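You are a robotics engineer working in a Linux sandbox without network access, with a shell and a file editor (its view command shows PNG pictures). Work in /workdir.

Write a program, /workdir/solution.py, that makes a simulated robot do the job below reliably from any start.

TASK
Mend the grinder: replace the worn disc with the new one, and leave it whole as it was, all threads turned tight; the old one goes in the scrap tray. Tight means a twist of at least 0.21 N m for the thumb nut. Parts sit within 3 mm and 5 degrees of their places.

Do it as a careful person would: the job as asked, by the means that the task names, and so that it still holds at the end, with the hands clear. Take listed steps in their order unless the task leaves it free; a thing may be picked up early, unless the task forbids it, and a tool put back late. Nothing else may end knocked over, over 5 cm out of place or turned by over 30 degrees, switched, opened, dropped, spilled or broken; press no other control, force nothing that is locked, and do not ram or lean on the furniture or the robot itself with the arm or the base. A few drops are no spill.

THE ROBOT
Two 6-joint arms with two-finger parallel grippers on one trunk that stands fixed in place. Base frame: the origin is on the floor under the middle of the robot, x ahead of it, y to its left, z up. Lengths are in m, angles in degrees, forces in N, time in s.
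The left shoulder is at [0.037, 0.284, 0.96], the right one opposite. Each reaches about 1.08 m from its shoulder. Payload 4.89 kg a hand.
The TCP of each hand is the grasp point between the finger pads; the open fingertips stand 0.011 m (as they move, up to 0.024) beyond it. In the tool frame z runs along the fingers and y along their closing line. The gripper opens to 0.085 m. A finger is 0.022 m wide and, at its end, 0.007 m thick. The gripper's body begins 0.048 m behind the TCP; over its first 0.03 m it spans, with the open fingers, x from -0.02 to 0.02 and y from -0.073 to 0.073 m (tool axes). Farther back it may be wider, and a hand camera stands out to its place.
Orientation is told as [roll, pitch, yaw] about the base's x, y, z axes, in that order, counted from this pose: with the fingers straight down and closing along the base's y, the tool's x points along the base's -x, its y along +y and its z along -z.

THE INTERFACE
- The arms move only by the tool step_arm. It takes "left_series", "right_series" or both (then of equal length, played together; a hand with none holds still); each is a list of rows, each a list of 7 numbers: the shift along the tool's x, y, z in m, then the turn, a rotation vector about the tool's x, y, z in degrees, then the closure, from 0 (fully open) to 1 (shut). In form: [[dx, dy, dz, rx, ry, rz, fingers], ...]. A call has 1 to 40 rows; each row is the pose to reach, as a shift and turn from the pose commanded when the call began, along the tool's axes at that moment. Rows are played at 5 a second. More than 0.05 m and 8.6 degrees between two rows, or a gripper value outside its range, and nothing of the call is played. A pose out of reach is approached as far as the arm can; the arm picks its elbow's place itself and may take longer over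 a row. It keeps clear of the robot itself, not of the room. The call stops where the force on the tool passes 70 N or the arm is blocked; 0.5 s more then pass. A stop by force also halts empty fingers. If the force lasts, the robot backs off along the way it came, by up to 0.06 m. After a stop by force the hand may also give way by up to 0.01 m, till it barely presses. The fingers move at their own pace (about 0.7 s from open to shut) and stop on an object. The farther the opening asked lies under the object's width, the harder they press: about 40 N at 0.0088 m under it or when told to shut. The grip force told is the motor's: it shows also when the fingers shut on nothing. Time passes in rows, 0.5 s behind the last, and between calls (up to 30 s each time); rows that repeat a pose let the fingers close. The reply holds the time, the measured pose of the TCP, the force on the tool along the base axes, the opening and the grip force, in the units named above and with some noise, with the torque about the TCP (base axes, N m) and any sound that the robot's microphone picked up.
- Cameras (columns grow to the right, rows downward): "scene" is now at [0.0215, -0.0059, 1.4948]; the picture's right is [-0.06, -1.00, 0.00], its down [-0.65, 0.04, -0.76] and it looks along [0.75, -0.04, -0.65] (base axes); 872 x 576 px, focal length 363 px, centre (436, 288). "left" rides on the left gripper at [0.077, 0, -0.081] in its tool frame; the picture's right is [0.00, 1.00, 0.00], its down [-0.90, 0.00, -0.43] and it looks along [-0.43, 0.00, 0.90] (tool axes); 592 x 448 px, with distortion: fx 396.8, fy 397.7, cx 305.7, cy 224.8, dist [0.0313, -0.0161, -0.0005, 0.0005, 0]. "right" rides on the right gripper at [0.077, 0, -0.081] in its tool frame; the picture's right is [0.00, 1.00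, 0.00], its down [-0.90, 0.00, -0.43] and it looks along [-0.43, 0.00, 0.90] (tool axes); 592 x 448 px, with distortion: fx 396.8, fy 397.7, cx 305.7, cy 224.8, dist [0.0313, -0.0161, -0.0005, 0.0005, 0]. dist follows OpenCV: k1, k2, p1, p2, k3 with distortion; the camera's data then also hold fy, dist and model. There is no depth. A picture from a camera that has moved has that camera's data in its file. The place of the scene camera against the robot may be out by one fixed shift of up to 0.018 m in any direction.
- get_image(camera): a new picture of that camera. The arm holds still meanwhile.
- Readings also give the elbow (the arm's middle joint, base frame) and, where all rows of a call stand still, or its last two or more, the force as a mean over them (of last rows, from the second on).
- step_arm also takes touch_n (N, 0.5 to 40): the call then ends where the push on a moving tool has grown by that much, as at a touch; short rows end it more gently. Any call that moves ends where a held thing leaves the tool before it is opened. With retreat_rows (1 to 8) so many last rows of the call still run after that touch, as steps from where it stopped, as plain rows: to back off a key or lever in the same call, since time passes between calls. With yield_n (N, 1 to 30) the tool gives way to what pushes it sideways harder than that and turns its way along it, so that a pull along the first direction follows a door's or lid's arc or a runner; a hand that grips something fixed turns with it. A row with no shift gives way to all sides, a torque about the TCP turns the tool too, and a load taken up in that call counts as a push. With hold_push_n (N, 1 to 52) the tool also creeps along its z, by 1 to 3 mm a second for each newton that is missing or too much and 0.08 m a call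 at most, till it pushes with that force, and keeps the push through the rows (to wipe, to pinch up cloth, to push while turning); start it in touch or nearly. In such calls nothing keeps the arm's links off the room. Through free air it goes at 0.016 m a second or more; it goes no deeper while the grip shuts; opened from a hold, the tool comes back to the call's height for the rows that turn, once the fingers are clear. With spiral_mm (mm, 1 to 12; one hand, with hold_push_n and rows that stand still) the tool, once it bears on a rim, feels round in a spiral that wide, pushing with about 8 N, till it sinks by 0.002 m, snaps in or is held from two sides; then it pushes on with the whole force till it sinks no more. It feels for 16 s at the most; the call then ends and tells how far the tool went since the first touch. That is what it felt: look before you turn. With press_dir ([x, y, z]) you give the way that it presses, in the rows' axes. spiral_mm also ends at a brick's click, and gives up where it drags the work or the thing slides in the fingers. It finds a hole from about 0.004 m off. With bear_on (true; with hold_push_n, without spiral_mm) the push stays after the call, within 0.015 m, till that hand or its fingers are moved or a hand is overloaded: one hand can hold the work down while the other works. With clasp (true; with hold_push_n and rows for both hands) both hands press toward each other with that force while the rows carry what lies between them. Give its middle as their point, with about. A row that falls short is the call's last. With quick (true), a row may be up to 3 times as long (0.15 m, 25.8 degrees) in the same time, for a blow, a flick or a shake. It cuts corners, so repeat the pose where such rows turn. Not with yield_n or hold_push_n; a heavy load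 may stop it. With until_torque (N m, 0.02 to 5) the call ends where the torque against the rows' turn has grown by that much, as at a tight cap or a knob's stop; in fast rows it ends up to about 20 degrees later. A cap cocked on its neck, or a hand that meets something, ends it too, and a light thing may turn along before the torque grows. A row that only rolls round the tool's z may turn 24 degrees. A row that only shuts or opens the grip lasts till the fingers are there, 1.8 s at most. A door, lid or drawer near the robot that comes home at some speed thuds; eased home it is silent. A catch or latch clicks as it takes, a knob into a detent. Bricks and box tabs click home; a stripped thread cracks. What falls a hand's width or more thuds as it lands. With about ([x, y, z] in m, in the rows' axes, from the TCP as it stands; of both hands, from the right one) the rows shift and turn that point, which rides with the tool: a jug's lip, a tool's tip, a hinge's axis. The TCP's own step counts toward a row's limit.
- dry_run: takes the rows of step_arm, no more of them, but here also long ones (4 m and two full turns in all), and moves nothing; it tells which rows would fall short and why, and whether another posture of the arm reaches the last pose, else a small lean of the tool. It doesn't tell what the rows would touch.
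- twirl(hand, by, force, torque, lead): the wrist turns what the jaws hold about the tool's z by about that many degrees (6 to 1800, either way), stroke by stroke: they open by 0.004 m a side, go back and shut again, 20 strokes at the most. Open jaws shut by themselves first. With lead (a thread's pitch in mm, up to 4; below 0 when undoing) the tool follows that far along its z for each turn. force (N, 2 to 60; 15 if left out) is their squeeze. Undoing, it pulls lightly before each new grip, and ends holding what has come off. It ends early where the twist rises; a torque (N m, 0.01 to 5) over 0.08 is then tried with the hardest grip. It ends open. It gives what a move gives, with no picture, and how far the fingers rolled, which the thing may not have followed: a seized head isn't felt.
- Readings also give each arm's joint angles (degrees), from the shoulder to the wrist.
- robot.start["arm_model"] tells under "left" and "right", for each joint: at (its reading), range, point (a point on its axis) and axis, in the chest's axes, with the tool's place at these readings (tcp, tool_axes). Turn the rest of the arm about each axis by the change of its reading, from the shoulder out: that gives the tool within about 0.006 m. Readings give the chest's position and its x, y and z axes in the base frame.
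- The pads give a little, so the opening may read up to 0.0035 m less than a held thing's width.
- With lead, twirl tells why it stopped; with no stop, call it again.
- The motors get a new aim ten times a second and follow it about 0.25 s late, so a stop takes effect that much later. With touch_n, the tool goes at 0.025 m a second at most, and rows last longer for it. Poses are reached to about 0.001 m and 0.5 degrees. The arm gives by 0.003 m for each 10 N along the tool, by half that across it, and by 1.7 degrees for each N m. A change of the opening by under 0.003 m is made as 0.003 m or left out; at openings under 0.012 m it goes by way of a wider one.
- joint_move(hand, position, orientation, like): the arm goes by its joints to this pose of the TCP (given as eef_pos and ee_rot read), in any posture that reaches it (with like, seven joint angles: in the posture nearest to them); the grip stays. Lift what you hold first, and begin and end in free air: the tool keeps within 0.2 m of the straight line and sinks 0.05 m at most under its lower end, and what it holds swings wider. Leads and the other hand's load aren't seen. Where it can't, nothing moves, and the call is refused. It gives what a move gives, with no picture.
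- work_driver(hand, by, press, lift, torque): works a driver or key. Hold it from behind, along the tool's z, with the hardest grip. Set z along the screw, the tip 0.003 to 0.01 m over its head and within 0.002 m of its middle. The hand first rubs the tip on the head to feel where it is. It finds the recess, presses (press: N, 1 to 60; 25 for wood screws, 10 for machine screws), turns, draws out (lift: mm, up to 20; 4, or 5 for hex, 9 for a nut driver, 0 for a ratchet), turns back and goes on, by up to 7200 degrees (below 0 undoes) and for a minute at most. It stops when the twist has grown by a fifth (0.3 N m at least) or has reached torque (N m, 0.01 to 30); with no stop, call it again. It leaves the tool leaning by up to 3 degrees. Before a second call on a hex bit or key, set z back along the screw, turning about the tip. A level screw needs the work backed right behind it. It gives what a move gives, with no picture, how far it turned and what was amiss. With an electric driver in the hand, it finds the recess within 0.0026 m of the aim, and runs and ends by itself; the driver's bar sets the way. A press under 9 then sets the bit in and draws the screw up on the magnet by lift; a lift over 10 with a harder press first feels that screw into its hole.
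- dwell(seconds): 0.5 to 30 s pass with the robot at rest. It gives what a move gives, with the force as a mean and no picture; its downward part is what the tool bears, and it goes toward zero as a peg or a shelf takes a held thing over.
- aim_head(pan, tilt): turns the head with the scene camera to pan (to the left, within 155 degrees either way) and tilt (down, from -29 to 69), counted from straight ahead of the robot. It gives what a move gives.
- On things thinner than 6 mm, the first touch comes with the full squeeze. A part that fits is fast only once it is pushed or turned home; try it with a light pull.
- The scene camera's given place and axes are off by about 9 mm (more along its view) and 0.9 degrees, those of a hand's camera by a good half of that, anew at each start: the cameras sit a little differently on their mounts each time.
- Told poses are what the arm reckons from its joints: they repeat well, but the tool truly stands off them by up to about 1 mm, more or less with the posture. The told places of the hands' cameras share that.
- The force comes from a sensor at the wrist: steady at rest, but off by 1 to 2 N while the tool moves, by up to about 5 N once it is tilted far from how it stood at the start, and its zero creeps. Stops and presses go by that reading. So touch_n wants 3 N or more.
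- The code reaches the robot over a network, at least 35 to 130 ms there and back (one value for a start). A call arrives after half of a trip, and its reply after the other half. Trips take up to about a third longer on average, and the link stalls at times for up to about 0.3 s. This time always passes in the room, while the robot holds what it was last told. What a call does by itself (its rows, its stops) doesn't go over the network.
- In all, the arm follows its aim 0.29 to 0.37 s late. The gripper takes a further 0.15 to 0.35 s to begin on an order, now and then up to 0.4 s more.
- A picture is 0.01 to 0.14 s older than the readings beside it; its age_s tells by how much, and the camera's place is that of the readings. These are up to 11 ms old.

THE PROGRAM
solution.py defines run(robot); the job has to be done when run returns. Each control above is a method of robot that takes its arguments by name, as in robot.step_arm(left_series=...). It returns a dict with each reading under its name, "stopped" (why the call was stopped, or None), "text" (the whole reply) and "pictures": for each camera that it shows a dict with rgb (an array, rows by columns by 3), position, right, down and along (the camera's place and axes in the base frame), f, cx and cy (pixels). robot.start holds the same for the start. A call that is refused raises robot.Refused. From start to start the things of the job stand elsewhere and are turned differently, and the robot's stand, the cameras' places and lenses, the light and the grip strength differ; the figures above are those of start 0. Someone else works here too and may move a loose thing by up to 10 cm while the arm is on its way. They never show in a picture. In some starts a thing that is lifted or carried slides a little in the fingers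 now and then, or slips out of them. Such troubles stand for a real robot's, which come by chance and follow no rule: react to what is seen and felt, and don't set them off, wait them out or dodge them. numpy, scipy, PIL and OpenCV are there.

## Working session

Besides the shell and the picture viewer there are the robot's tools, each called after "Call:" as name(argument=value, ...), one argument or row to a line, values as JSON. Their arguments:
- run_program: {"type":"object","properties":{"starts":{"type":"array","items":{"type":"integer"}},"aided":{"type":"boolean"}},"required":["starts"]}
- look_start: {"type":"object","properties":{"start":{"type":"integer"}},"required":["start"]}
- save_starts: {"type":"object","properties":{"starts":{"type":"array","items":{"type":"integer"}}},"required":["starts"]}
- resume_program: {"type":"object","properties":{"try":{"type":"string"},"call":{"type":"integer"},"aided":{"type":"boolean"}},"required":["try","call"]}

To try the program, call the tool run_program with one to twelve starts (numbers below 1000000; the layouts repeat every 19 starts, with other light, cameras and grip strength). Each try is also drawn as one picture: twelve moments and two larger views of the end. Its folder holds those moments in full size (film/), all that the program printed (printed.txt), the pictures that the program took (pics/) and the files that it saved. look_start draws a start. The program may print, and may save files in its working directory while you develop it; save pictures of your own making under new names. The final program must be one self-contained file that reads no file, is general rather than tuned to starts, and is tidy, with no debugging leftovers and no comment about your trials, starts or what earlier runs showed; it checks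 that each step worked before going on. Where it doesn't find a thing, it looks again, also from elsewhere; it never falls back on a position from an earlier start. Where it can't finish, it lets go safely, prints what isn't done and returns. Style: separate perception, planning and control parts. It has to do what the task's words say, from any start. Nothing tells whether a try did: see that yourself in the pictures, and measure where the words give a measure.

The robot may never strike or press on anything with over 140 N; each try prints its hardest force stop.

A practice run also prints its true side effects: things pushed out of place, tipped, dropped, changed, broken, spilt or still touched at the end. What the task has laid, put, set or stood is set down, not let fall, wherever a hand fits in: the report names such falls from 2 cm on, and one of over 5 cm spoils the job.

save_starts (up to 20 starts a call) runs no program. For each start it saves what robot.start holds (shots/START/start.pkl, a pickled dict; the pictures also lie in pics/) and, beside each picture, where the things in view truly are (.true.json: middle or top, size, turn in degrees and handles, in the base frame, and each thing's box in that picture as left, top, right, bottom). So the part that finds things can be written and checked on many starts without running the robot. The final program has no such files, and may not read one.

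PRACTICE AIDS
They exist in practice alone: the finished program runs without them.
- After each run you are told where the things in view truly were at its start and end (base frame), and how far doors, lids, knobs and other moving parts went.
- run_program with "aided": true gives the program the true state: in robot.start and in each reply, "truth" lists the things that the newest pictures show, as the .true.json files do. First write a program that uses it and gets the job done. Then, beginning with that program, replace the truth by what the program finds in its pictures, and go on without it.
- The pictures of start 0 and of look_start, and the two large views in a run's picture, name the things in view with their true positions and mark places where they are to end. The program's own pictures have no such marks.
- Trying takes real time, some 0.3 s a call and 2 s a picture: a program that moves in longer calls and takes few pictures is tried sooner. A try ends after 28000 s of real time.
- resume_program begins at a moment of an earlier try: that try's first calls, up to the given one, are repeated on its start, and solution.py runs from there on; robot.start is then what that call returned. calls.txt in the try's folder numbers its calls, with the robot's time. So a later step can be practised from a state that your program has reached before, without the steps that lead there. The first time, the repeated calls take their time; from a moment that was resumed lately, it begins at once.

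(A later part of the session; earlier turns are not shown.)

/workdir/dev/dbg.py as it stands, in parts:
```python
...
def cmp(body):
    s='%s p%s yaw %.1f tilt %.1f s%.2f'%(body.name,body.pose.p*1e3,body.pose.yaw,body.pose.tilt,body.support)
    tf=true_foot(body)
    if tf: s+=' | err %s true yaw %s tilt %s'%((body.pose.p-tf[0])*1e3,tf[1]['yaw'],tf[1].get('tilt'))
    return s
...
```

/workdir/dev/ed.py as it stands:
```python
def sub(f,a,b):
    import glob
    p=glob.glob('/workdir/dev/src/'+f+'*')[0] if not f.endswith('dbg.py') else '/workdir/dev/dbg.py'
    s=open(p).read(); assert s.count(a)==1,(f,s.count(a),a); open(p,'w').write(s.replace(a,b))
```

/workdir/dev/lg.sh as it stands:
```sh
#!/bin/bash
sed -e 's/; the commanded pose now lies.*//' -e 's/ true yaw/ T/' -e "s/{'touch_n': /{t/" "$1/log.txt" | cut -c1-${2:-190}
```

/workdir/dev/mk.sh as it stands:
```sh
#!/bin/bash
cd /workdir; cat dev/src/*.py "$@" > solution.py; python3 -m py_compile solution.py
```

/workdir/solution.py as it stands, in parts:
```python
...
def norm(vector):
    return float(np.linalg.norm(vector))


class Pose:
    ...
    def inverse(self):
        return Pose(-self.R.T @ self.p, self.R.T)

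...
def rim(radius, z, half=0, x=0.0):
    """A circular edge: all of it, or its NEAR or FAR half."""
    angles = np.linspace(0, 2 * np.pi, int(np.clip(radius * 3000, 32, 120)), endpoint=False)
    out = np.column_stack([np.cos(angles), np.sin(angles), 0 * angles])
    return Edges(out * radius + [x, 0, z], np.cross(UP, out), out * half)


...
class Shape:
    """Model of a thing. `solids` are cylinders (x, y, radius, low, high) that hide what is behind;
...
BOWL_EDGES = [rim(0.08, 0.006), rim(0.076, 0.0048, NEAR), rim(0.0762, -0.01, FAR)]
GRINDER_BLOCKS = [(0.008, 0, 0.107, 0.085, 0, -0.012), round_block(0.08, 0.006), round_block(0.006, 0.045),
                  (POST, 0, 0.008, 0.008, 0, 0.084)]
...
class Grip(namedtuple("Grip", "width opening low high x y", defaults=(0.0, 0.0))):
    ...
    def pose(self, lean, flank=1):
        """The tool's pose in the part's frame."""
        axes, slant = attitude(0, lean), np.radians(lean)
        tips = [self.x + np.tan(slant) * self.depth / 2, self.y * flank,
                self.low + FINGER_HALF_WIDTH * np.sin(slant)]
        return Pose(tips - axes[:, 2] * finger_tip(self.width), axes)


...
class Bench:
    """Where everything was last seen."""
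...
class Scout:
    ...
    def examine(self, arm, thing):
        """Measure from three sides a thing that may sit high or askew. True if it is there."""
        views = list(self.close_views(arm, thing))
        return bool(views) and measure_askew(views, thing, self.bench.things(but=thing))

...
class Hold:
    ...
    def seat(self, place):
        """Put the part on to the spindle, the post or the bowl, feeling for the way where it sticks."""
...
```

```bash
cd /workdir; for r in runs/024_*; do echo == $r; grep -E "askew|off \[" $r/log.txt | sed -e 's/ true yaw/ T/' | cut -c1-170; done | head -150
```

```text
== runs/024_start0
 507.7 #252   askew v73 True new disc p[799.5  -0.2 801.6] yaw -0.1 tilt 0.1 s0.93 | err [ 0.5 -0.3 -0.4] T 128.0 tilt 0 3 0.7s
 507.7 #252   -> True off [-0.4  0.3 -0.1]
 566.7 #278   askew v81 True clamp washer p[799.9  -1.1 826.2] yaw -0.1 tilt 0.8 s0.85 | err [-0.  -0.1 -0.3] T -90.0 tilt 0 3 4.5s
 566.7 #278   -> True off [-0.4 -0.5  0.5]
 736.5 #360   askew v97 True thumb nut p[800.8  -0.4 835.2] yaw 80.7 tilt 5.0 s0.74 | err [ 0.  -0.7  0.2] T -18.0 tilt 0 3 3.3s
 736.5 #360   -> False off [0.4 0.2 0.5]
 983.5 #491   askew v121 True thumb nut p[800.3  -0.7 834.7] yaw 80.6 tilt 0.6 s0.82 | err [ 0.3 -0.6 -0.3] T 143.0 tilt 0 3 3.7s
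 983.5 #491   -> True off [-0.1 -0.   0. ]
1036.2 #514   askew v128 True splash guard p[800.1  -1.  802.1] yaw 0.3 tilt 0.2 s0.97 | err [ 0.1 -0.9  0.1] T -92.0 tilt 0 3 0.6s
1036.2 #514   -> True off [-0.2 -0.3  0.4]
1084.2 #538   askew v136 True drip feeder p[847.1  -0.4 858. ] yaw -0.0 tilt 2.2 s0.95 | err [ 0.4 -0.4 -0.8] T -90.0 tilt 2 3 0.7s
1084.2 #538   -> True off [ 0.7  0.2 -0.3]
== runs/024_start1
 502.8 #246   askew v68 True new disc p[850.3  99.5 801.9] yaw -1.6 tilt 0.2 s0.94 | err [ 0.3 -0.6 -0.1] T 136.0 tilt 0 3 0.7s
 502.8 #246   -> True off [ 0.5 -0.1  0.2]
 545.3 #269   askew v75 True clamp washer p[850.2  99.2 826.2] yaw -0.1 tilt 0.5 s0.81 | err [ 0.2  0.2 -0.3] T -90.0 tilt 0 3 3.8s
 545.3 #269   -> True off [ 0.4 -0.3  0.5]
 704.5 #351   askew v91 True thumb nut p[850.2  99.7 835.3] yaw 46.9 tilt 4.0 s0.78 | err [-0.5 -0.4  0.3] T 24.0 tilt 0 3 3.4s
 704.5 #351   -> False off [0.3 0.1 0.6]
 962.4 #488   askew v116 True thumb nut p[850.   99.6 834.7] yaw 47.0 tilt 0.3 s0.86 | err [ 0.1 -0.4 -0.3] T 120.0 tilt 0 3 2.9s
 962.4 #488   -> True off [0.2 0.1 0. ]
1012.4 #511   askew v123 True splash guard p[850.   99.7 802. ] yaw -0.3 tilt 0.3 s0.98 | err [-0.1 -0.2 -0. ] T -90.0 tilt 0 3 0.7s
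1012.4 #511   -> True off [0.2 0.2 0.3]
1059.1 #535   askew v131 True drip feeder p[896.4  99.5 858.2] yaw -0.1 tilt 2.2 s0.97 | err [-0.3 -0.5 -0.5] T -90.0 tilt 2 3 0.5s
1059.1 #535   -> True off [0.5 0.  0. ]
== runs/024_start10
 498.6 #253   askew v73 True new disc p[799.8   0.  802.1] yaw -0.7 tilt 0.2 s0.92 | err [-0.1  0.   0.1] T -22.0 tilt 0 3 0.6s
 498.6 #253   -> True off [-0.2 -0.   0.3]
 545.3 #278   askew v81 True clamp washer p[800.5  -0.3 827.1] yaw -0.4 tilt 1.4 s0.78 | err [ 0.6 -0.2  0.6] T -90.0 tilt 0 3 3.9s
 545.3 #278   -> True off [ 0.5 -0.3  1.3]
 709.7 #376   askew v97 True thumb nut p[800.    0.3 836. ] yaw 39.6 tilt 0.3 s0.87 | err [0.1 0.3 1. ] T -11.0 tilt 0 3 3.0s
 709.7 #376   -> True off [-0.   0.2  1.2]
 759.1 #399   askew v104 True splash guard p[800.1   0.4 802.3] yaw 0.0 tilt 0.0 s0.98 | err [0.1 0.4 0.3] T -90.0 tilt 0 3 0.7s
 759.1 #399   -> True off [0.  0.3 0.5]
 804.4 #423   askew v112 True drip feeder p[846.5   0.4 858.6] yaw -0.4 tilt 1.9 s0.96 | err [-0.1  0.2 -0.3] T -90.0 tilt 2 3 0.7s
 804.4 #423   -> True off [0.4 0.5 0.3]
== runs/024_start13
 513.4 #249   askew v69 True new disc p[800.2 100.  801.5] yaw -0.2 tilt 0.1 s0.94 | err [ 0.2  0.  -0.5] T -39.0 tilt 0 3 0.5s
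 513.4 #249   -> True off [ 0.6  0.  -0.1]
 555.6 #272   askew v76 True clamp washer p[799.2  99.9 826.1] yaw 0.0 tilt 1.1 s0.81 | err [-0.7 -0.1 -0.4] T -91.0 tilt 0 3 4.5s
 555.6 #272   -> True off [-0.5 -0.1  0.5]
 719.9 #355   askew v92 True thumb nut p[799.8 100.  834.8] yaw 46.2 tilt 0.2 s0.83 | err [-0.2  0.  -0.2] T 24.0 tilt 0 3 3.4s
 719.9 #355   -> True off [0.1 0.  0.2]
 770.9 #378   askew v99 True splash guard p[800.2 100.6 801.9] yaw 0.2 tilt 0.1 s0.98 | err [ 0.2 -0.4 -0.1] T -91.0 tilt 0 3 0.7s
 770.9 #378   -> True off [0.6 0.6 0.3]
 818.6 #402   askew v107 True drip feeder p[846.2 100.2 858.1] yaw 0.0 tilt 2.1 s0.96 | err [-0.5  0.3 -0.7] T -90.0 tilt 2 3 0.6s
 818.6 #402   -> True off [ 0.5  0.3 -0. ]
== runs/024_start14
 505.7 #251   askew v72 True new disc p[800.1  -0.3 801.9] yaw -0.1 tilt 0.2 s0.94 | err [ 0.1 -0.4 -0.1] T 157.0 tilt 0 3 0.7s
 505.7 #251   -> True off [ 0.3 -0.2  0.1]
 559.2 #275   askew v79 True clamp washer p[799.6   0.2 826.7] yaw -0.2 tilt 1.1 s0.74 | err [-0.3  0.2  0.2] T -90.0 tilt 0 3 4.3s
 559.2 #275   -> True off [-0.1  0.2  0.9]
 717.5 #358   askew v95 True thumb nut p[799.7  -0.1 836. ] yaw 80.5 tilt 0.3 s0.79 | err [-0.3 -0.2  1. ] T -23.0 tilt 0 3 3.2s
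 717.5 #358   -> True off [-0.  -0.1  1.2]
 777.0 #388   askew v104 False splash guard p[801.2 370.1 837. ] yaw 0.3 tilt 0.7 s0.07 | err [   0.9 -101.8   97. ] T -101.0 tilt 0 3 3.9s
 828.5 #414   askew v113 True splash guard p[800.1   0.1 802.3] yaw 0.1 tilt 0.2 s0.98 | err [0.1 0.1 0.3] T -101.0 tilt 0 3 0.6s
 828.5 #414   -> True off [0.3 0.3 0.5]
 875.1 #438   askew v121 True drip feeder p[846.5  -0.5 858.3] yaw -0.2 tilt 2.2 s0.95 | err [-0.2 -0.5 -0.4] T -90.0 tilt 2 3 0.7s
 875.1 #438   -> True off [ 0.7 -0.1 -0. ]
== runs/024_start19
 388.4 #196   askew v57 True thumb nut p[800.6   0.1 843.5] yaw -0.0 tilt 0.5 s0.79 | err [0.6 0.1 0.5] T -98.0 tilt 0 3 3.1s
 567.3 #284   askew v82 True new disc p[799.1  -1.2 802.9] yaw 0.2 tilt 0.0 s0.92 | err [ 0.1 -1.2  0.9] T 128.0 tilt 0 3 0.6s
 567.3 #284   -> True off [-0.6 -0.4  0.2]
 622.8 #308   askew v89 True clamp washer p[801.1  -0.1 827.5] yaw -0.2 tilt 0.6 s0.81 | err [ 1.1 -0.1  1. ] T -90.0 tilt 0 3 4.9s
 622.8 #308   -> True off [ 0.2 -0.1  0.8]
 677.8 #335   askew v97 False thumb nut p[ 681.  -360.3  740.7] yaw 0.1 tilt 0.0 s0.07 | err [-88.  -26.3   0.7] T 113.0 tilt 0 3 3.7s
 850.5 #433   askew v115 True thumb nut p[800.4   0.  836.6] yaw 80.3 tilt 0.4 s0.77 | err [0.4 0.  1.6] T -146.0 tilt 0 3 2.9s
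 850.5 #433   -> True off [-0.4  0.1  0.9]
 901.8 #455   askew v122 True splash guard p[801.9  -0.5 802.9] yaw 0.2 tilt 0.2 s0.95 | err [0.9 0.5 0.9] T -91.0 tilt 0 3 0.7s
 901.8 #455   -> True off [ 1.1 -0.5  0.2]
 953.0 #479   askew v130 True drip feeder p[847.1  -0.5 859.4] yaw 0.2 tilt 2.1 s0.95 | err [ 0.5 -0.4  0.6] T -90.0 tilt 2 3 0.8s
 953.0 #479   -> True off [ 0.2 -0.4  0.2]
== runs/024_start2
 502.9 #245   askew v67 True new disc p[850.7  99.7 801.1] yaw -0.1 tilt 0.1 s0.95 | err [ 0.7 -0.3 -0.9] T 93.0 tilt 0 3 0.7s
 502.9 #245   -> True off [ 0.3 -0.3  0.3]
 548.5 #268   askew v74 True clamp washer p[850.5  99.9 825.1] yaw 0.4 tilt 0.4 s0.83 | err [ 0.5 -0.1 -1.4] T -97.0 tilt 0 3 4.0s
 548.5 #268   -> True off [ 0.  -0.2  0.3]
 694.7 #341   askew v89 True thumb nut p[850.4 100.1 834.5] yaw 47.0 tilt 0.2 s0.79 | err [ 0.4  0.1 -0.5] T 21.0 tilt 0 3 3.8s
 694.7 #341   -> True off [-0.1  0.1  0.7]
 742.8 #364   askew v96 True splash guard p[850.3 100.5 801.2] yaw 0.1 tilt 0.1 s0.92 | err [ 0.2  0.5 -0.8] T -88.0 tilt 0 3 0.8s
 742.8 #364   -> True off [-0.1  0.4  0.4]
 784.5 #386   askew v103 True drip feeder p[897.1  99.6 857.2] yaw 0.2 tilt 2.1 s0.95 | err [ 0.4 -0.3 -1.6] T -90.0 tilt 2 3 0.7s
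 784.5 #386   -> True off [ 0.6 -0.5 -0.1]
== runs/024_start3
 545.3 #260   askew v74 False new disc p[792.7 204.9 840.9] yaw -0.3 tilt 0.3 s0.20 | err [  2.7 -52.2 100.9] T -129.0 tilt 0 3 3.3s
 598.9 #287   askew v84 True new disc p[799.1  49.4 801.5] yaw -0.4 tilt 0.2 s0.92 | err [ 0.1 -0.7 -0.5] T -129.0 tilt 0 3 0.8s
 598.9 #287   -> True off [-0.6 -0.   0.3]
 648.4 #310   askew v91 True clamp washer p[799.1  49.1 826. ] yaw 0.1 tilt 1.0 s0.76 | err [-0.9 -0.8 -0.5] T -98.0 tilt 0 3 4.1s
 648.4 #310   -> True off [-0.6 -0.3  0.8]
 791.6 #383   askew v106 True thumb nut p[800.2  49.7 835.3] yaw 42.8 tilt 4.9 s0.79 | err [-0.5 -0.5  0.3] T 25.0 tilt 0 3 2.9s
 791.6 #383   -> False off [0.6 0.3 1.1]
1068.7 #529   askew v131 True thumb nut p[799.8  49.7 835. ] yaw 42.3 tilt 1.1 s0.85 | err [-0.1 -0.5 -0. ] T -177.0 tilt 0 3 3.0s
1068.7 #529   -> True off [0.1 0.2 0.8]
1120.7 #552   askew v138 True splash guard p[800.   50.  801.5] yaw 0.0 tilt 0.1 s0.96 | err [ 0.   0.  -0.5] T -94.0 tilt 0 3 0.6s
1120.7 #552   -> True off [0.4 0.6 0.3]
1166.1 #574   askew v145 True drip feeder p[846.2  49.1 857.8] yaw -0.3 tilt 1.9 s0.95 | err [-0.3 -0.1 -1. ] T -90.0 tilt 2 3 0.5s
1166.1 #574   -> True off [ 0.6 -0.2  0.1]
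== runs/024_start4
 539.9 #264   askew v76 True new disc p[799.7  -0.6 802.3] yaw 0.2 tilt 0.2 s0.96 | err [-0.3 -0.6  0.3] T 113.0 tilt 0 3 0.7s
 539.9 #264   -> True off [ 0.1 -0.6  0.3]
 581.4 #287   askew v83 True clamp washer p[799.1  -0.4 826.4] yaw 0.3 tilt 0.6 s0.75 | err [-0.8 -0.4 -0.1] T -90.0 tilt 0 3 4.2s
 581.4 #287   -> True off [-0.5 -0.5  0.4]
 748.5 #370   askew v99 True thumb nut p[799.7  -0.1 835.1] yaw 39.2 tilt 0.3 s0.83 | err [-0.3 -0.1  0.1] T 31.0 tilt 0 3 3.3s
 748.5 #370   -> True off [ 0.1 -0.2  0.1]
 806.7 #394   askew v106 True splash guard p[800.6   1.9 802.6] yaw 0.3 tilt 0.1 s0.94 | err [0.6 0.9 0.6] T -89.0 tilt 0 3 0.7s
 806.7 #394   -> True off [0.1 1.2 0.6]
 855.0 #418   askew v114 True drip feeder p[846.8   1.  858.7] yaw 0.2 tilt 2.0 s0.94 | err [ 0.2  1.1 -0.2] T -90.0 tilt 2 3 0.7s
 855.0 #418   -> True off [0.3 0.2 0.1]
== runs/024_start5
 512.2 #256   askew v75 True new disc p[799.5   0.  802.8] yaw 0.0 tilt 0.2 s0.94 | err [-0.6 -0.   0.8] T -22.0 tilt 0 3 0.7s
 512.2 #256   -> True off [-0.6  0.1 -0.1]
 542.6 #271   askew v80 False clamp washer p[741.2 310.2 740.5] yaw 0.0 tilt 0.0 s0.17 | err [-54.8  11.2   1. ] T -97.0 tilt 0 3 3.7s
 594.0 #299   askew v89 True clamp washer p[799.6   0.2 826.8] yaw 0.0 tilt 0.1 s0.82 | err [0.6 0.2 0.3] T -97.0 tilt 0 3 4.0s
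 594.0 #299   -> True off [-0.5  0.3 -0.1]
 766.6 #401   askew v105 True thumb nut p[800.   -0.1 835.9] yaw 39.6 tilt 0.1 s0.83 | err [ 0.  -0.1  0.9] T 29.0 tilt 0 3 2.9s
 766.6 #401   -> True off [-0.1 -0.  -0. ]
 823.8 #431   askew v114 False splash guard p[ 741.1 -327.7  803.9] yaw -0.3 tilt 0.5 s0.20 | err [16.  63.3 48.9] T -91.0 tilt 12 3 3.3s
 940.6 #469   askew v132 True splash guard p[ 728.6 -387.9  756.8] yaw -0.6 tilt 12.0 s0.96 | err [ 1.6 -0.5  1.3] T -91.0 tilt 12 3 1.8s
 983.8 #491   askew v139 True splash guard p[801.6   0.1 803.1] yaw -0.7 tilt 0.2 s0.96 | err [1.6 0.2 1.1] T -95.0 tilt 0 3 0.7s
 983.8 #491   -> True off [ 0.6 -0.1  0.2]
1033.0 #515   askew v147 True drip feeder p[847.3  -0.1 859.3] yaw 0.0 tilt 2.1 s0.93 | err [ 0.7 -0.1  0.5] T -90.0 tilt 2 3 0.7s
1033.0 #515   -> True off [ 0.2 -0.3 -0.2]
== runs/024_start7
 482.2 #245   askew v68 True new disc p[ 801.2 -100.2  801.7] yaw -0.2 tilt 0.2 s0.95 | err [ 0.2 -0.2 -0.3] T 173.0 tilt 0 3 0.7s
 482.2 #245   -> True off [ 0.6 -0.2  0.1]
 522.0 #268   askew v75 True clamp washer p[ 800.5 -100.2  826.2] yaw 0.1 tilt 0.6 s0.73 | err [ 0.6 -0.2 -0.3] T -90.0 tilt 0 3 3.4s
 522.0 #268   -> True off [-0.1 -0.1  0.6]
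 683.9 #361   askew v91 True thumb nut p[800.6 -99.9 835.2] yaw 74.0 tilt 0.7 s0.75 | err [0.5 0.1 0.2] T -16.0 tilt 0 3 4.1s
 683.9 #361   -> True off [-0.   0.2  0.6]
 745.9 #391   askew v100 False splash guard p[786.9 214.3 785.7] yaw 0.1 tilt 0.7 s0.14 | err [ -1.3 -44.6  45.7] T -91.0 tilt 0 3 4.4s
 790.8 #415   askew v110 False splash guard p[788.5 259.8 739.9] yaw 0.1 tilt 0.0 s0.06 | err [72.5 41.8 -0.1] T -92.0 tilt 0 3 3.5s
 869.8 #454   askew v122 False splash guard p[726.  184.1 785.5] yaw 0.1 tilt 0.8 s0.25 | err [ 11.8 -32.1  45.5] T -92.0 tilt 0 3 4.2s
 948.8 #484   askew v131 True splash guard p[ 800.9 -100.   801.9] yaw 0.2 tilt 0.2 s0.92 | err [ 0.8  0.  -0.1] T -93.0 tilt 0 3 0.8s
 948.8 #484   -> True off [0.2 0.  0.3]
1000.3 #513   askew v140 False drip feeder p[ 765.6 -480.   800. ] yaw 0.1 tilt 0.6 s0.20 | err [-18.2  26.2  59.7] T -82.0 tilt 0 3 3.5s
1052.9 #540   askew v150 True drip feeder p[ 847.2 -100.4  857.8] yaw 0.1 tilt 2.2 s0.88 | err [ 0.6 -0.3 -0.9] T -90.0 tilt 2 3 3.2s
1052.9 #540   -> True off [ 0.6 -0.4 -0.3]
== runs/024_start8
 507.5 #253   askew v73 True new disc p[799.4  49.4 801.7] yaw -0.1 tilt 0.1 s0.92 | err [ 0.4 -0.6 -0.3] T 132.0 tilt 0 3 0.8s
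 507.5 #253   -> True off [-0.6 -0.1  0. ]
 549.7 #276   askew v80 True clamp washer p[799.4  49.6 826.5] yaw 0.1 tilt 0.7 s0.77 | err [ 0.4 -0.4  0. ] T -90.0 tilt 0 3 4.2s
 549.7 #276   -> True off [-0.6  0.   0.8]
 692.6 #350   askew v95 True thumb nut p[800.   49.5 835. ] yaw 42.5 tilt 0.5 s0.74 | err [-0.  -0.4  0. ] T 25.0 tilt 0 3 3.3s
 692.6 #350   -> True off [ 0.  -0.   0.3]
 744.4 #373   askew v102 True splash guard p[801.1  49.7 802.1] yaw -0.0 tilt 0.2 s0.95 | err [ 0.1 -0.2  0.1] T -90.0 tilt 0 3 0.7s
 744.4 #373   -> True off [1.2 0.2 0.4]
 794.8 #397   askew v110 True drip feeder p[846.5  49.8 857.8] yaw 0.0 tilt 1.9 s0.94 | err [-0.  -0.1 -1. ] T -90.0 tilt 2 3 0.6s
 794.8 #397   -> True off [ 0.6  0.3 -0.4]
```

```bash
cd /workdir; cat dev/mis.sh; dev/mis.sh 024_start19 14 2 200
```

```text
#!/bin/bash
# context of the first N mishaps of a run
dev/lg.sh runs/$1 ${4:-210} | grep -v "TRUTH scene\| free_hand\| lower \| seat \| pick \|regrip\|twist" | awk '/MISHAP/{if(m)next; m=1; print; next} {m=0; print}' | grep -B${2:-4} -A1 -m ${3:-2} MISHAP
 242.6 #112 park thumb nut
 242.6 #112 choose thumb nut 
 246.1 #114   detect v43 True score 0.68 thumb nut p[800.7  -0.  835.8] yaw -0.0 tilt 0.0 s0.79 | err [ 0.7 -0.   0.8] T -90.0 tilt 0 0.2s
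 246.1 #114   -> right lean 0 yaw 0 goal [ 690.8 -380.   740.7] yaw -0
 251.2 #118   detect v44 True score 0.65 thumb nut p[800.7   0.3 836.1] yaw -0.0 tilt 0.0 s0.73 | err [0.7 0.3 1.1] T -90.0 tilt 0 0.1s
 262.7 #125    . right [800.6  -0.  863.9] gap 0.0296 F [-0.5, -0.1, -1.8] {t6.0} row 3 (right hand): touch
 275.1 #132    . right [800.7   0.1 864.8] gap 0.03 F [-0.4, -0.2, -0.8] {t6.0} row 3 (right hand): touch
 287.1 #139    . right [800.8   0.2 865.8] gap 0.0296 F [-0.2, -0.4, -0.6] {t6.0} row 3 (right hand): touch
 299.2 #146    . right [800.9   0.  867.2] gap 0.03 F [-0.5, -0.1, -2.0] {t6.0} row 3 (right hand): touch
 311.3 #153    . right [800.8   0.1 868. ] gap 0.0296 F [-0.5, -0.5, -2.2] {t6.0} row 3 (right hand): touch
 323.7 #160    . right [800.6   0.1 869.7] gap 0.0296 F [-0.7, -0.3, -1.1] {t6.0} row 3 (right hand): touch
 336.4 #167    . right [800.8  -0.  870.5] gap 0.03 F [-0.6, -0.5, -1.6] {t6.0} row 3 (right hand): touch
 350.5 #176   held v53 True thumb nut p[801.3   0.  849.1] yaw 20.6 tilt 0.1 s0.98 | err [ 0.3 -0.   1.1] T -94.0 tilt 0 change [ 0.4 -0.  -0.1] [-0.  -0.1 -0. ] 0.0s
 352.5 #178    . right [801.2  -0.3 890.3] gap 0.0 F [0.4, -0.3, -0.3] {} row 1 (right hand): the held thing left the tool; the commanded pose is now the measured one 
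 352.5 #178   MISHAP in park the thumb nut isn't in the fingers
 352.5 #180    TRUTH right new disc [762, 191, 752] y129.0 t0; clamp washer [800, 0, 831] y-90.0 t0; thumb nut [800, 0, 852] y-98.0 t0; worn disc [800, 0, 814] y-90.0 t0; lap scrap [774, -210, 744] y-
--
 591.7 #292   detect v86 True score 0.67 clamp washer p[ 880.2 -570.2  740.4] yaw 0.1 tilt 0.0 s0.87 | err [ 1.2 -0.2  0.9] T -90.0 tilt 0 0.1s
 595.2 #295   held v87 True clamp washer p[ 880.3 -570.5  740.8] yaw -0.2 tilt 0.1 s0.89 | err [ 1.3 -0.5  0.3] T -90.0 tilt 0 change [ 0.6 -0.1  0.3] [-0.  0.  0.] 0.9s
 604.7 #298   held v88 True clamp washer p[801.9  -0.1 882.8] yaw -0.2 tilt 0.1 s0.97 | err [0.9 0.9 0.3] T -90.0 tilt 0 change [0. 0. 0.] [-0.  -0.1  0. ] 0.0s
 611.4 #300    . right [800.9  -0.1 852.3] gap 0.0352 F [0.7, -0.1, 0.5] {t4.0} row 22 (right hand): touch
 611.4 #300   -> high 0.2
 611.4 #300   -> clamp washer p[801.5  -0.1 826.9] yaw -0.2 tilt 0.1 s0.97 | err [  0.5   0.9 -55.6] T -90.0 tilt 0
 613.6 #302 sits_in_place clamp washer right
 622.8 #308   askew v89 True clamp washer p[801.1  -0.1 827.5] yaw -0.2 tilt 0.6 s0.81 | err [ 1.1 -0.1  1. ] T -90.0 tilt 0 3 4.9s
 622.8 #308   -> True off [ 0.2 -0.1  0.8]
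 622.8 #308 screw_on
 622.8 #308 choose thumb nut 
 635.1 #311   detect v92 True score 0.78 thumb nut p[ 681.  -360.3  740.7] yaw 0.1 tilt 0.0 s0.86 | err [ 1.  -0.3  0.7] T 101.0 tilt 0 0.2s
 635.1 #311   -> right lean 0 yaw 0 goal [800.9  -0.1 844.1] yaw 90
 641.4 #315   detect v93 False score 0.07 thumb nut p[ 681.  -360.3  740.7] yaw 0.1 tilt 0.0 s0.00 | err [-88.  -26.3   0.7] T 113.0 tilt 0 0.1s
 641.4 #315   MISHAP in screw_on the thumb nut has been moved
 641.4 #317    TRUTH right new disc [799, 0, 814] y128.0 t0; clamp washer [800, 0, 831] y-90.0 t0; splash guard [710, -539, 760] y-90.0 t0; drip feeder [800, -434, 771] y-90.0 t0; thumb nut [769, -334
```

```bash
cd /workdir; dev/lg.sh runs/024_start5 170 | awk '$1>790' | grep -v "   twist" | head -90
```

```text
 791.7 #411   held v110 True splash guard p[ 710.5 -491.8  741.5] yaw -0.2 tilt 0.5 s0.98 | err [1.3 0.2 1.5] T -91.0 tilt 0 change [-0.  -0.1  0.1] [ 0.3 -0.4 -0. ] 0.0s
 792.9 #412 seat [801.1   0.2 802.9]
 795.5 #413    . right [ 741.  -372.8  856.2] gap 0.0 F [-0.1, 0.0, 0.7] {} row 11 (right hand): the held thing left the tool; the commanded pose is now the measured one 
 795.5 #413   MISHAP in seat the splash guard isn't in the fingers
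 795.5 #413   MISHAP in mount the splash guard isn't in the fingers
 795.5 #414    TRUTH scene new disc [800, 0, 814] y-22.0 t0; clamp washer [799, 0, 831] y-97.0 t0; splash guard [725, -391, 775] y-91.0 t12; drip feeder [849, -515, 771] 
 795.5 #415    TRUTH right new disc [800, 0, 814] y-22.0 t0; clamp washer [799, 0, 831] y-97.0 t0; splash guard [725, -391, 775] y-91.0 t12; drip feeder [849, -515, 771] 
 795.5 #415 free_hand
 805.0 #421 mount splash guard
 805.0 #421 choose splash guard 
 810.5 #423   detect v112 False score 0.21 splash guard p[ 741.1 -327.7  803.9] yaw -0.3 tilt 0.5 s0.00 | err [16.  63.3 48.9] T -91.0 tilt 12 0.1s
 813.5 #425   detect v113 False score 0.00 splash guard p[ 741.1 -327.7  803.9] yaw -0.3 tilt 0.5 s0.00 | err [16.  63.3 48.9] T -91.0 tilt 12 0.0s
 823.8 #431   askew v114 False splash guard p[ 741.1 -327.7  803.9] yaw -0.3 tilt 0.5 s0.20 | err [16.  63.3 48.9] T -91.0 tilt 12 3 3.3s
 823.8 #431 hunt splash guard
 830.1 #433   detect v117 False score 0.45 splash guard p[ 722.1 -391.9  767.9] yaw -0.3 tilt 0.0 s0.29 | err [-2.9 -0.9 12.9] T -91.0 tilt 12 0.1s
 845.3 #439   detect v120 False score 0.52 splash guard p[ 718.5 -398.   767.9] yaw -0.3 tilt 0.0 s0.35 | err [-6.5 -7.  12.9] T -91.0 tilt 12 0.1s
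 852.2 #441   detect v121 False score 0.27 splash guard p[ 760.2 -268.1  768.9] yaw -0.3 tilt 0.0 s0.25 | err [ 35.2 122.9  13.9] T -91.0 tilt 12 0.1s
 940.6 #469   askew v132 True splash guard p[ 728.6 -387.9  756.8] yaw -0.6 tilt 12.0 s0.96 | err [ 1.6 -0.5  1.3] T -91.0 tilt 12 3 1.8s
 945.4 #471   detect v135 True score 0.75 splash guard p[ 728.5 -387.8  756.6] yaw -0.6 tilt 12.0 s0.98 | err [ 1.5 -0.5  1.2] T -91.0 tilt 12 0.1s
 945.4 #471   -> right lean 0 yaw -0 goal [801.1   0.2 802.9] yaw -1
 950.1 #474   detect v136 True score 0.63 splash guard p[ 727.8 -387.9  756.8] yaw -0.6 tilt 12.0 s0.87 | err [ 0.8 -0.5  1.3] T -91.0 tilt 12 0.1s
 953.5 #477   held v137 True splash guard p[ 728.7 -388.3  757. ] yaw -0.5 tilt 12.4 s0.96 | err [ 0.6 -0.1  1.5] T -92.0 tilt 12 change [-0.2 -0.1  0.3] [ 0.3 -0.3 -0. ]
 955.1 #478 seat [801.1   0.2 802.9]
 960.7 #480   held v138 True splash guard p[800.6   0.1 921.7] yaw -0.7 tilt 0.3 s0.94 | err [0.5 0.1 1.7] T -95.0 tilt 1 change [-0.1 -0.1 -0.2] [-0.1 -0.3 -0. ] 0.0s
 962.3 #481 lower [801.1   0.2 802.9]
 972.1 #483    . right [801.7 -44.9 856.1] gap 0.0043 F [0.3, 0.1, 1.0] {t4.0} row 3 (right hand): touch
 972.1 #483   -> high 1.0
 972.1 #483   -> splash guard p[801.3   0.3 803.9] yaw -0.7 tilt 0.5 s0.94 | err [   1.2    0.3 -116.1] T -95.0 tilt 1
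 974.5 #485 sits_in_place splash guard right
 983.8 #491   askew v139 True splash guard p[801.6   0.1 803.1] yaw -0.7 tilt 0.2 s0.96 | err [1.6 0.2 1.1] T -95.0 tilt 0 3 0.7s
 983.8 #491   -> True off [ 0.6 -0.1  0.2]
 983.8 #491 mount drip feeder
 983.8 #491 choose drip feeder 
 991.6 #493   detect v142 True score 0.75 drip feeder p[ 831.2 -510.6  740.5] yaw 0.6 tilt 0.2 s0.95 | err [ 1.7 -0.3  0. ] T -90.0 tilt 0 0.2s
 991.6 #493   -> right lean 15 yaw 1 goal [847.1   0.2 860.9] yaw 0
 998.1 #497   detect v143 True score 0.60 drip feeder p[ 830.6 -510.1  740.8] yaw 0.5 tilt 0.3 s0.95 | err [0.9 0.1 0.4] T -90.0 tilt 0 0.4s
1002.4 #500   held v144 True drip feeder p[ 830.  -510.5  740.9] yaw 0.4 tilt 0.4 s0.90 | err [ 0.4 -0.2  0.5] T -90.0 tilt 0 change [-1.5  0.3  0.1] [-0.2 -0.1 -0. ] 0.0
1003.5 #501 seat [847.1   0.2 860.9]
1010.2 #503   held v145 True drip feeder p[847.5  -0.2 921.2] yaw 0.4 tilt 0.2 s0.86 | err [-0.1  0.   1.7] T -90.0 tilt 0 change [-0. -0.  0.] [ 0.  0. -0.] 1.0s
1012.8 #504 lower [847.1   0.2 860.9]
1016.3 #505    . right [896.9   0.6 918. ] gap 0.02 F [-1.5, 0.2, 0.8] {t4.0} row 15 (right hand): touch
1016.3 #506   held v146 True drip feeder p[846.9   0.9 884.8] yaw -0.1 tilt 0.2 s0.86 | err [0.3 0.9 1.3] T -90.0 tilt 0 change [-0.1 -0.1  0. ] [ 0.   0.1 -0. ] 1.0s
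1016.3 #506   -> high 23.9
1021.6 #507    . right [896.   -0.2 894.5] gap 0.02 F [-0.2, 0.5, 1.6] {'hold_push_n': 6, 'spiral_mm': 4} row 5 (right hand): it sank and bears again, or is held from two
1021.6 #507   -> drip feeder p[846.6   0.1 860.3] yaw -0.1 tilt 1.2 s0.86 | err [ -0.5   0.1 -22.8] T -90.0 tilt 0
1024.0 #509 sits_in_place drip feeder right
1033.0 #515   askew v147 True drip feeder p[847.3  -0.1 859.3] yaw 0.0 tilt 2.1 s0.93 | err [ 0.7 -0.1  0.5] T -90.0 tilt 2 3 0.7s
1033.0 #515   -> True off [ 0.2 -0.3 -0.2]
1033.0 #515 scrap worn disc
1038.2 #517   detect v150 True score 0.78 scrap tray p[ 784.3 -276.4  740.9] yaw 21.4 tilt 0.6 s0.88 | err [ 1.1 -0.4  0.9] T -69.0 tilt 0 3.2s
1043.2 #519   detect v151 True score 0.76 worn disc p[ 784.8 -276.2  744.9] yaw 0.0 tilt 0.0 s0.97 | err [ 0.8 -0.2  0.9] T -67.0 tilt 0 0.1s
1043.2 #519 free_hand
```

```bash
cd /workdir; cat dev/ed.py; python3 - <<'E'
import sys; sys.path.insert(0,'dev')
from ed import sub
sub('60','''        return (self.scout.examine(self.arms[side], part)
                and norm(part.pose.p - seat.p) < 0.0028 and (seat.inverse() * part.pose).tilt < 4)''','''        if not self.scout.examine(self.arms[side], part):
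            return False
        off = seat.inverse() * part.pose
        return max(norm(off.p), part.radius * np.radians(off.tilt)) < 0.0028''')
sub('25','''BARE_GRINDER = Shape([*BOWL_EDGES, rim(0.022, 0.0003), rim(0.003, 0.045)],
                     solids=[(0, 0, 0.006, 0, 0.03)], blocks=GRINDER_BLOCKS)''','''BARE_GRINDER = Shape(BOWL_EDGES, solids=[(0, 0, 0.006, 0, 0.03)], blocks=GRINDER_BLOCKS)''')
E
dev/mk.sh; awk 'length>120' solution.py | wc -l; python3 -c "
import solution as s
b=s.Bench()
for p in (b.worn,b.washer,b.nut,b.guard,b.feeder): print(p.name,p.radius, s.np.degrees(0.0028/p.radius))"; grep -h "askew.*True" runs/024_*/log.txt | grep -E "guard|feeder" | sed -e 's/.*True //' -e 's/ p\[.*tilt \([0-9.]*\) s.*/ \1/' | sort | uniq -c
```

```text
def sub(f,a,b):
    import glob
    p=glob.glob('/workdir/dev/src/'+f+'*')[0] if not f.endswith('dbg.py') else '/workdir/dev/dbg.py'
    s=open(p).read(); assert s.count(a)==1,(f,s.count(a),a); open(p,'w').write(s.replace(a,b))
0
worn disc 0.05 3.2085636527326096
clamp washer 0.0175 9.16732472209317
thumb nut 0.015 10.695212175775367
splash guard 0.0805 1.9928966787159068
drip feeder 0.06280127387243033 2.554537077743231
      3 drip feeder 1.9
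      1 drip feeder 2.0
      4 drip feeder 2.1
      4 drip feeder 2.2
      1 splash guard 0.0
      4 splash guard 0.1
      6 splash guard 0.2
      1 splash guard 0.3
      1 splash guard 12.0
```

Call:
run_program(
  starts=[100,101,102,103,104,105,106,107,108,109,110,111],
)

```text
start 100: the program ran to its end; ended at 800 s after 400 calls; force stops 0; side effects: none; picture: runs/025_start100/film.png
truly, at the start (base frame, m): new disc middle [0.865, 0.21, 0.752], turned -22.0 degrees; clamp washer middle [0.8, 0.0, 0.831], turned -90.0 degrees; splash guard middle [0.8, 0.0, 0.822], turned -90.0 degrees; drip feeder middle [0.865, -0.005, 0.89], turned -90.0 degrees; thumb nut middle [0.8, 0.0, 0.844], turned -90.0 degrees; worn disc middle [0.8, 0.0, 0.814], turned -90.0 degrees; lap scrap top [0.783, -0.276, 0.744], turned -69.0 degrees; scrap tray middle [0.783, -0.276, 0.754], turned -69.0 degrees
truly, at the end (base frame, m): new disc middle [0.8, -0.001, 0.814], turned -22.0 degrees; clamp washer middle [0.8, 0.0, 0.831], turned -90.0 degrees; splash guard middle [0.8, 0.0, 0.822], turned -87.0 degrees; drip feeder middle [0.865, -0.005, 0.89], turned -90.0 degrees; thumb nut middle [0.8, 0.0, 0.844], turned -32.0 degrees; worn disc middle [0.783, -0.277, 0.756], turned -67.0 degrees; lap scrap top [0.783, -0.276, 0.744], turned -69.0 degrees
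The thumb nut took a twist of 0.55 N m.
The grinder is whole again with the new disc, and the worn one is in the scrap tray.

start 101: the program ran to its end; ended at 958 s after 490 calls; force stops 0; side effects: none; picture: runs/025_start101/film.png
truly, at the start (base frame, m): new disc middle [0.86, 0.219, 0.752], turned -39.0 degrees; clamp washer middle [0.8, 0.0, 0.831], turned -90.0 degrees; splash guard middle [0.8, 0.0, 0.822], turned -90.0 degrees; drip feeder middle [0.865, -0.005, 0.89], turned -90.0 degrees; thumb nut middle [0.8, 0.0, 0.844], turned -90.0 degrees; worn disc middle [0.8, 0.0, 0.814], turned -90.0 degrees; lap scrap top [0.761, -0.218, 0.744], turned -81.0 degrees; scrap tray middle [0.761, -0.218, 0.754], turned -81.0 degrees
truly, at the end (base frame, m): new disc middle [0.801, 0.0, 0.814], turned -33.0 degrees; clamp washer middle [0.8, -0.001, 0.831], turned -91.0 degrees; splash guard middle [0.801, -0.001, 0.822], turned -90.0 degrees; drip feeder middle [0.865, -0.005, 0.89], turned -90.0 degrees; thumb nut middle [0.8, 0.0, 0.844], turned -16.0 degrees; worn disc middle [0.762, -0.217, 0.756], turned -90.0 degrees; lap scrap top [0.761, -0.218, 0.744], turned -81.0 degrees
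Trying again: the new disc isn't in the fingers.
Trying again: the clamp washer isn't in the fingers.
The thumb nut took a twist of 0.36 N m.
The grinder is whole again with the new disc, and the worn one is in the scrap tray.

start 102: the program ran to its end; ended at 813 s after 417 calls; force stops 0; side effects: none; picture: runs/025_start102/film.png
truly, at the start (base frame, m): new disc middle [0.807, 0.123, 0.752], turned 173.0 degrees; clamp washer middle [0.8, -0.1, 0.831], turned -90.0 degrees; splash guard middle [0.8, -0.1, 0.822], turned -90.0 degrees; drip feeder middle [0.865, -0.105, 0.89], turned -90.0 degrees; thumb nut middle [0.8, -0.1, 0.844], turned -90.0 degrees; worn disc middle [0.8, -0.1, 0.814], turned -90.0 degrees; lap scrap top [0.843, -0.335, 0.744], turned -76.0 degrees
truly, at the end (base frame, m): new disc middle [0.8, -0.101, 0.814], turned 172.0 degrees; clamp washer middle [0.8, -0.1, 0.831], turned -90.0 degrees; splash guard middle [0.8, -0.101, 0.822], turned -89.0 degrees; drip feeder middle [0.865, -0.105, 0.89], turned -90.0 degrees; thumb nut middle [0.8, -0.1, 0.844], turned -14.0 degrees; worn disc middle [0.844, -0.335, 0.756], turned -74.0 degrees; lap scrap top [0.843, -0.335, 0.744], turned -76.0 degrees
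The thumb nut took a twist of 0.36 N m.
The grinder is whole again with the new disc, and the worn one is in the scrap tray.

start 103: the program ran to its end; ended at 910 s after 442 calls; force stops 0; side effects: none; picture: runs/025_start103/film.png
truly, at the start (base frame, m): new disc middle [0.693, 0.308, 0.752], turned 133.0 degrees; clamp washer middle [0.8, 0.05, 0.831], turned -90.0 degrees; splash guard middle [0.8, 0.05, 0.822], turned -90.0 degrees; drip feeder middle [0.865, 0.045, 0.89], turned -90.0 degrees; thumb nut middle [0.8, 0.05, 0.844], turned -90.0 degrees; worn disc middle [0.8, 0.05, 0.814], turned -90.0 degrees; lap scrap top [0.892, -0.159, 0.744], turned -63.0 degrees
truly, at the end (base frame, m): new disc middle [0.8, 0.05, 0.814], turned 132.0 degrees; clamp washer middle [0.799, 0.05, 0.831], turned -100.0 degrees; splash guard middle [0.801, 0.05, 0.822], turned -88.0 degrees; drip feeder middle [0.865, 0.045, 0.89], turned -90.0 degrees; thumb nut middle [0.8, 0.05, 0.844], turned 28.0 degrees; worn disc middle [0.891, -0.157, 0.756], turned -68.0 degrees; lap scrap top [0.892, -0.159, 0.744], turned -63.0 degrees
The thumb nut took a twist of 0.34 N m.
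Trying again: the splash guard isn't in the fingers.
The grinder is whole again with the new disc, and the worn one is in the scrap tray.

start 104: the program ran to its end; ended at 881 s after 431 calls; force stops 0; side effects: none; picture: runs/025_start104/film.png
truly, at the start (base frame, m): new disc middle [0.787, 0.216, 0.752], turned -92.0 degrees; clamp washer middle [0.8, 0.0, 0.831], turned -90.0 degrees; splash guard middle [0.8, 0.0, 0.822], turned -90.0 degrees; drip feeder middle [0.865, -0.005, 0.89], turned -90.0 degrees; thumb nut middle [0.8, 0.0, 0.844], turned -90.0 degrees; worn disc middle [0.8, 0.0, 0.814], turned -90.0 degrees; lap scrap top [0.787, -0.262, 0.744], turned -110.0 degrees
truly, at the end (base frame, m): new disc middle [0.8, 0.0, 0.814], turned -93.0 degrees; clamp washer middle [0.8, 0.0, 0.831], turned -89.0 degrees; splash guard middle [0.801, 0.0, 0.822], turned -90.0 degrees; drip feeder middle [0.865, -0.005, 0.89], turned -90.0 degrees; thumb nut middle [0.8, 0.0, 0.844], turned -13.0 degrees; worn disc middle [0.788, -0.262, 0.756], turned -105.0 degrees; lap scrap top [0.787, -0.262, 0.744], turned -110.0 degrees
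The thumb nut took a twist of 0.37 N m.
The grinder is whole again with the new disc, and the worn one is in the scrap tray.

start 105: the program ran to its end; ended at 833 s after 419 calls; force stops 0; side effects: none; picture: runs/025_start105/film.png
truly, at the start (base frame, m): new disc middle [0.829, 0.187, 0.752], turned -32.0 degrees; clamp washer middle [0.8, 0.0, 0.831], turned -90.0 degrees; splash guard middle [0.8, 0.0, 0.822], turned -90.0 degrees; drip feeder middle [0.865, -0.005, 0.89], turned -90.0 degrees; thumb nut middle [0.8, 0.0, 0.844], turned -90.0 degrees; worn disc middle [0.8, 0.0, 0.814], turned -90.0 degrees; lap scrap top [0.773, -0.22, 0.744], turned -77.0 degrees; scrap tray middle [0.773, -0.22, 0.754], turned -77.0 degrees
truly, at the end (base frame, m): new disc middle [0.8, 0.0, 0.814], turned -32.0 degrees; clamp washer middle [0.799, 0.0, 0.831], turned -90.0 degrees; splash guard middle [0.799, -0.001, 0.822], turned -91.0 degrees; drip feeder middle [0.865, -0.005, 0.89], turned -90.0 degrees; thumb nut middle [0.8, 0.0, 0.844], turned -14.0 degrees; worn disc middle [0.773, -0.221, 0.756], turned -75.0 degrees; lap scrap top [0.773, -0.22, 0.744], turned -77.0 degrees
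The thumb nut took a twist of 0.33 N m.
The grinder is whole again with the new disc, and the worn one is in the scrap tray.

start 106: the program ran to its end; ended at 854 s after 437 calls; force stops 0; side effects: none; picture: runs/025_start106/film.png
truly, at the start (base frame, m): new disc middle [0.849, 0.294, 0.752], turned 49.0 degrees; clamp washer middle [0.8, -0.05, 0.831], turned -90.0 degrees; splash guard middle [0.8, -0.05, 0.822], turned -90.0 degrees; drip feeder middle [0.865, -0.055, 0.89], turned -90.0 degrees; thumb nut middle [0.8, -0.05, 0.844], turned -90.0 degrees; worn disc middle [0.8, -0.05, 0.814], turned -90.0 degrees; lap scrap top [0.852, -0.322, 0.744], turned -105.0 degrees; scrap tray middle [0.852, -0.322, 0.754], turned -105.0 degrees
truly, at the end (base frame, m): new disc middle [0.8, -0.051, 0.814], turned 49.0 degrees; clamp washer middle [0.801, -0.05, 0.831], turned -90.0 degrees; splash guard middle [0.801, -0.05, 0.822], turned -92.0 degrees; drip feeder middle [0.865, -0.055, 0.89], turned -90.0 degrees; thumb nut middle [0.8, -0.05, 0.844], turned -13.0 degrees; worn disc middle [0.852, -0.322, 0.756], turned -105.0 degrees; lap scrap top [0.852, -0.322, 0.744], turned -105.0 degrees
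The thumb nut took a twist of 0.33 N m.
The grinder is whole again with the new disc, and the worn one is in the scrap tray.

start 107: the program ran to its end; ended at 827 s after 415 calls; force stops 0; side effects: none; picture: runs/025_start107/film.png
truly, at the start (base frame, m): new disc middle [0.761, 0.145, 0.752], turned 39.0 degrees; clamp washer middle [0.8, -0.05, 0.831], turned -90.0 degrees; splash guard middle [0.8, -0.05, 0.822], turned -90.0 degrees; drip feeder middle [0.865, -0.055, 0.89], turned -90.0 degrees; thumb nut middle [0.8, -0.05, 0.844], turned -90.0 degrees; worn disc middle [0.8, -0.05, 0.814], turned -90.0 degrees; lap scrap top [0.744, -0.246, 0.744], turned -89.0 degrees; scrap tray middle [0.744, -0.246, 0.754], turned -89.0 degrees
truly, at the end (base frame, m): new disc middle [0.8, -0.051, 0.814], turned 39.0 degrees; clamp washer middle [0.8, -0.05, 0.831], turned -90.0 degrees; splash guard middle [0.8, -0.051, 0.822], turned -96.0 degrees; drip feeder middle [0.865, -0.055, 0.89], turned -90.0 degrees; thumb nut middle [0.8, -0.05, 0.844], turned -13.0 degrees; worn disc middle [0.746, -0.246, 0.756], turned -87.0 degrees; lap scrap top [0.744, -0.246, 0.744], turned -89.0 degrees
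The thumb nut took a twist of 0.34 N m.
The grinder is whole again with the new disc, and the worn one is in the scrap tray.

start 108: the program ran to its end; ended at 820 s after 398 calls; force stops 0; side effects: none; picture: runs/025_start108/film.png
truly, at the start (base frame, m): new disc middle [0.786, 0.321, 0.752], turned -39.0 degrees; clamp washer middle [0.8, 0.1, 0.831], turned -90.0 degrees; splash guard middle [0.8, 0.1, 0.822], turned -90.0 degrees; drip feeder middle [0.865, 0.095, 0.89], turned -90.0 degrees; thumb nut middle [0.8, 0.1, 0.844], turned -90.0 degrees; worn disc middle [0.8, 0.1, 0.814], turned -90.0 degrees; lap scrap top [0.734, -0.144, 0.744], turned -82.0 degrees; scrap tray middle [0.734, -0.144, 0.754], turned -82.0 degrees
truly, at the end (base frame, m): new disc middle [0.8, 0.1, 0.814], turned -39.0 degrees; clamp washer middle [0.8, 0.1, 0.831], turned -90.0 degrees; splash guard middle [0.8, 0.1, 0.822], turned -93.0 degrees; drip feeder middle [0.865, 0.095, 0.89], turned -90.0 degrees; thumb nut middle [0.8, 0.1, 0.844], turned 22.0 degrees; worn disc middle [0.733, -0.144, 0.756], turned -90.0 degrees; lap scrap top [0.734, -0.144, 0.744], turned -82.0 degrees
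The thumb nut took a twist of 0.49 N m.
The grinder is whole again with the new disc, and the worn one is in the scrap tray.

start 109: the program ran to its end; ended at 847 s after 416 calls; force stops 0; side effects: none; picture: runs/025_start109/film.png
truly, at the start (base frame, m): new disc middle [0.803, 0.165, 0.752], turned 157.0 degrees; clamp washer middle [0.8, 0.0, 0.831], turned -90.0 degrees; splash guard middle [0.8, 0.0, 0.822], turned -90.0 degrees; drip feeder middle [0.865, -0.005, 0.89], turned -90.0 degrees; thumb nut middle [0.8, 0.0, 0.844], turned -90.0 degrees; worn disc middle [0.8, 0.0, 0.814], turned -90.0 degrees; lap scrap top [0.837, -0.269, 0.744], turned -89.0 degrees
truly, at the end (base frame, m): new disc middle [0.8, -0.001, 0.814], turned 157.0 degrees; clamp washer middle [0.8, 0.0, 0.831], turned -90.0 degrees; splash guard middle [0.8, 0.001, 0.822], turned -90.0 degrees; drip feeder middle [0.865, -0.005, 0.89], turned -90.0 degrees; thumb nut middle [0.8, 0.0, 0.844], turned 31.0 degrees; worn disc middle [0.838, -0.269, 0.756], turned -90.0 degrees; lap scrap top [0.837, -0.269, 0.744], turned -89.0 degrees
The thumb nut took a twist of 0.33 N m.
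The grinder is whole again with the new disc, and the worn one is in the scrap tray.

start 110: the program ran to its end; ended at 919 s after 447 calls; force stops 0; side effects: none; picture: runs/025_start110/film.png
truly, at the start (base frame, m): new disc middle [0.822, 0.213, 0.752], turned 8.0 degrees; clamp washer middle [0.8, -0.05, 0.831], turned -90.0 degrees; splash guard middle [0.8, -0.05, 0.822], turned -90.0 degrees; drip feeder middle [0.865, -0.055, 0.89], turned -90.0 degrees; thumb nut middle [0.8, -0.05, 0.844], turned -90.0 degrees; worn disc middle [0.8, -0.05, 0.814], turned -90.0 degrees; lap scrap top [0.79, -0.296, 0.744], turned -83.0 degrees
truly, at the end (base frame, m): new disc middle [0.799, -0.05, 0.814], turned 9.0 degrees; clamp washer middle [0.799, -0.05, 0.831], turned -98.0 degrees; splash guard middle [0.8, -0.051, 0.822], turned -92.0 degrees; drip feeder middle [0.865, -0.055, 0.89], turned -90.0 degrees; thumb nut middle [0.8, -0.05, 0.844], turned 88.0 degrees; worn disc middle [0.791, -0.296, 0.756], turned -90.0 degrees; lap scrap top [0.79, -0.296, 0.744], turned -83.0 degrees
Trying again: the thumb nut isn't in the fingers.
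The thumb nut took a twist of 0.36 N m.
The grinder is whole again with the new disc, and the worn one is in the scrap tray.

start 111: the program ran to its end; ended at 869 s after 429 calls; force stops 0; side effects: none; picture: runs/025_start111/film.png
truly, at the start (base frame, m): new disc middle [0.738, 0.263, 0.752], turned 172.0 degrees; clamp washer middle [0.8, 0.0, 0.831], turned -90.0 degrees; splash guard middle [0.8, 0.0, 0.822], turned -90.0 degrees; drip feeder middle [0.865, -0.005, 0.89], turned -90.0 degrees; thumb nut middle [0.8, 0.0, 0.844], turned -90.0 degrees; worn disc middle [0.8, 0.0, 0.814], turned -90.0 degrees; lap scrap top [0.829, -0.279, 0.744], turned -75.0 degrees
truly, at the end (base frame, m): new disc middle [0.8, -0.001, 0.814], turned 172.0 degrees; clamp washer middle [0.8, 0.0, 0.831], turned -90.0 degrees; splash guard middle [0.8, -0.001, 0.822], turned -91.0 degrees; drip feeder middle [0.865, -0.005, 0.89], turned -90.0 degrees; thumb nut middle [0.8, 0.0, 0.844], turned -15.0 degrees; worn disc middle [0.829, -0.279, 0.756], turned -66.0 degrees; lap scrap top [0.829, -0.279, 0.744], turned -75.0 degrees
The thumb nut took a twist of 0.40 N m.
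The grinder is whole again with the new disc, and the worn one is in the scrap tray.
```

```bash
cd /workdir; cp solution.py dev/banked_025.py; cmp solution.py runs/025_start100/solution.py && echo same; ls runs/025_start101 runs/025_start101/film; du -sh runs
```

```text
same
runs/025_start101:
calls.txt
film
film.png
pics
printed.txt
solution.py

runs/025_start101/film:
00_0s.png
01_37s.png
02_66s.png
03_112s.png
04_178s.png
05_256s.png
06_320s.png
07_459s.png
08_587s.png
09_729s.png
10_853s.png
11_958s.png
3.8G	runs
```

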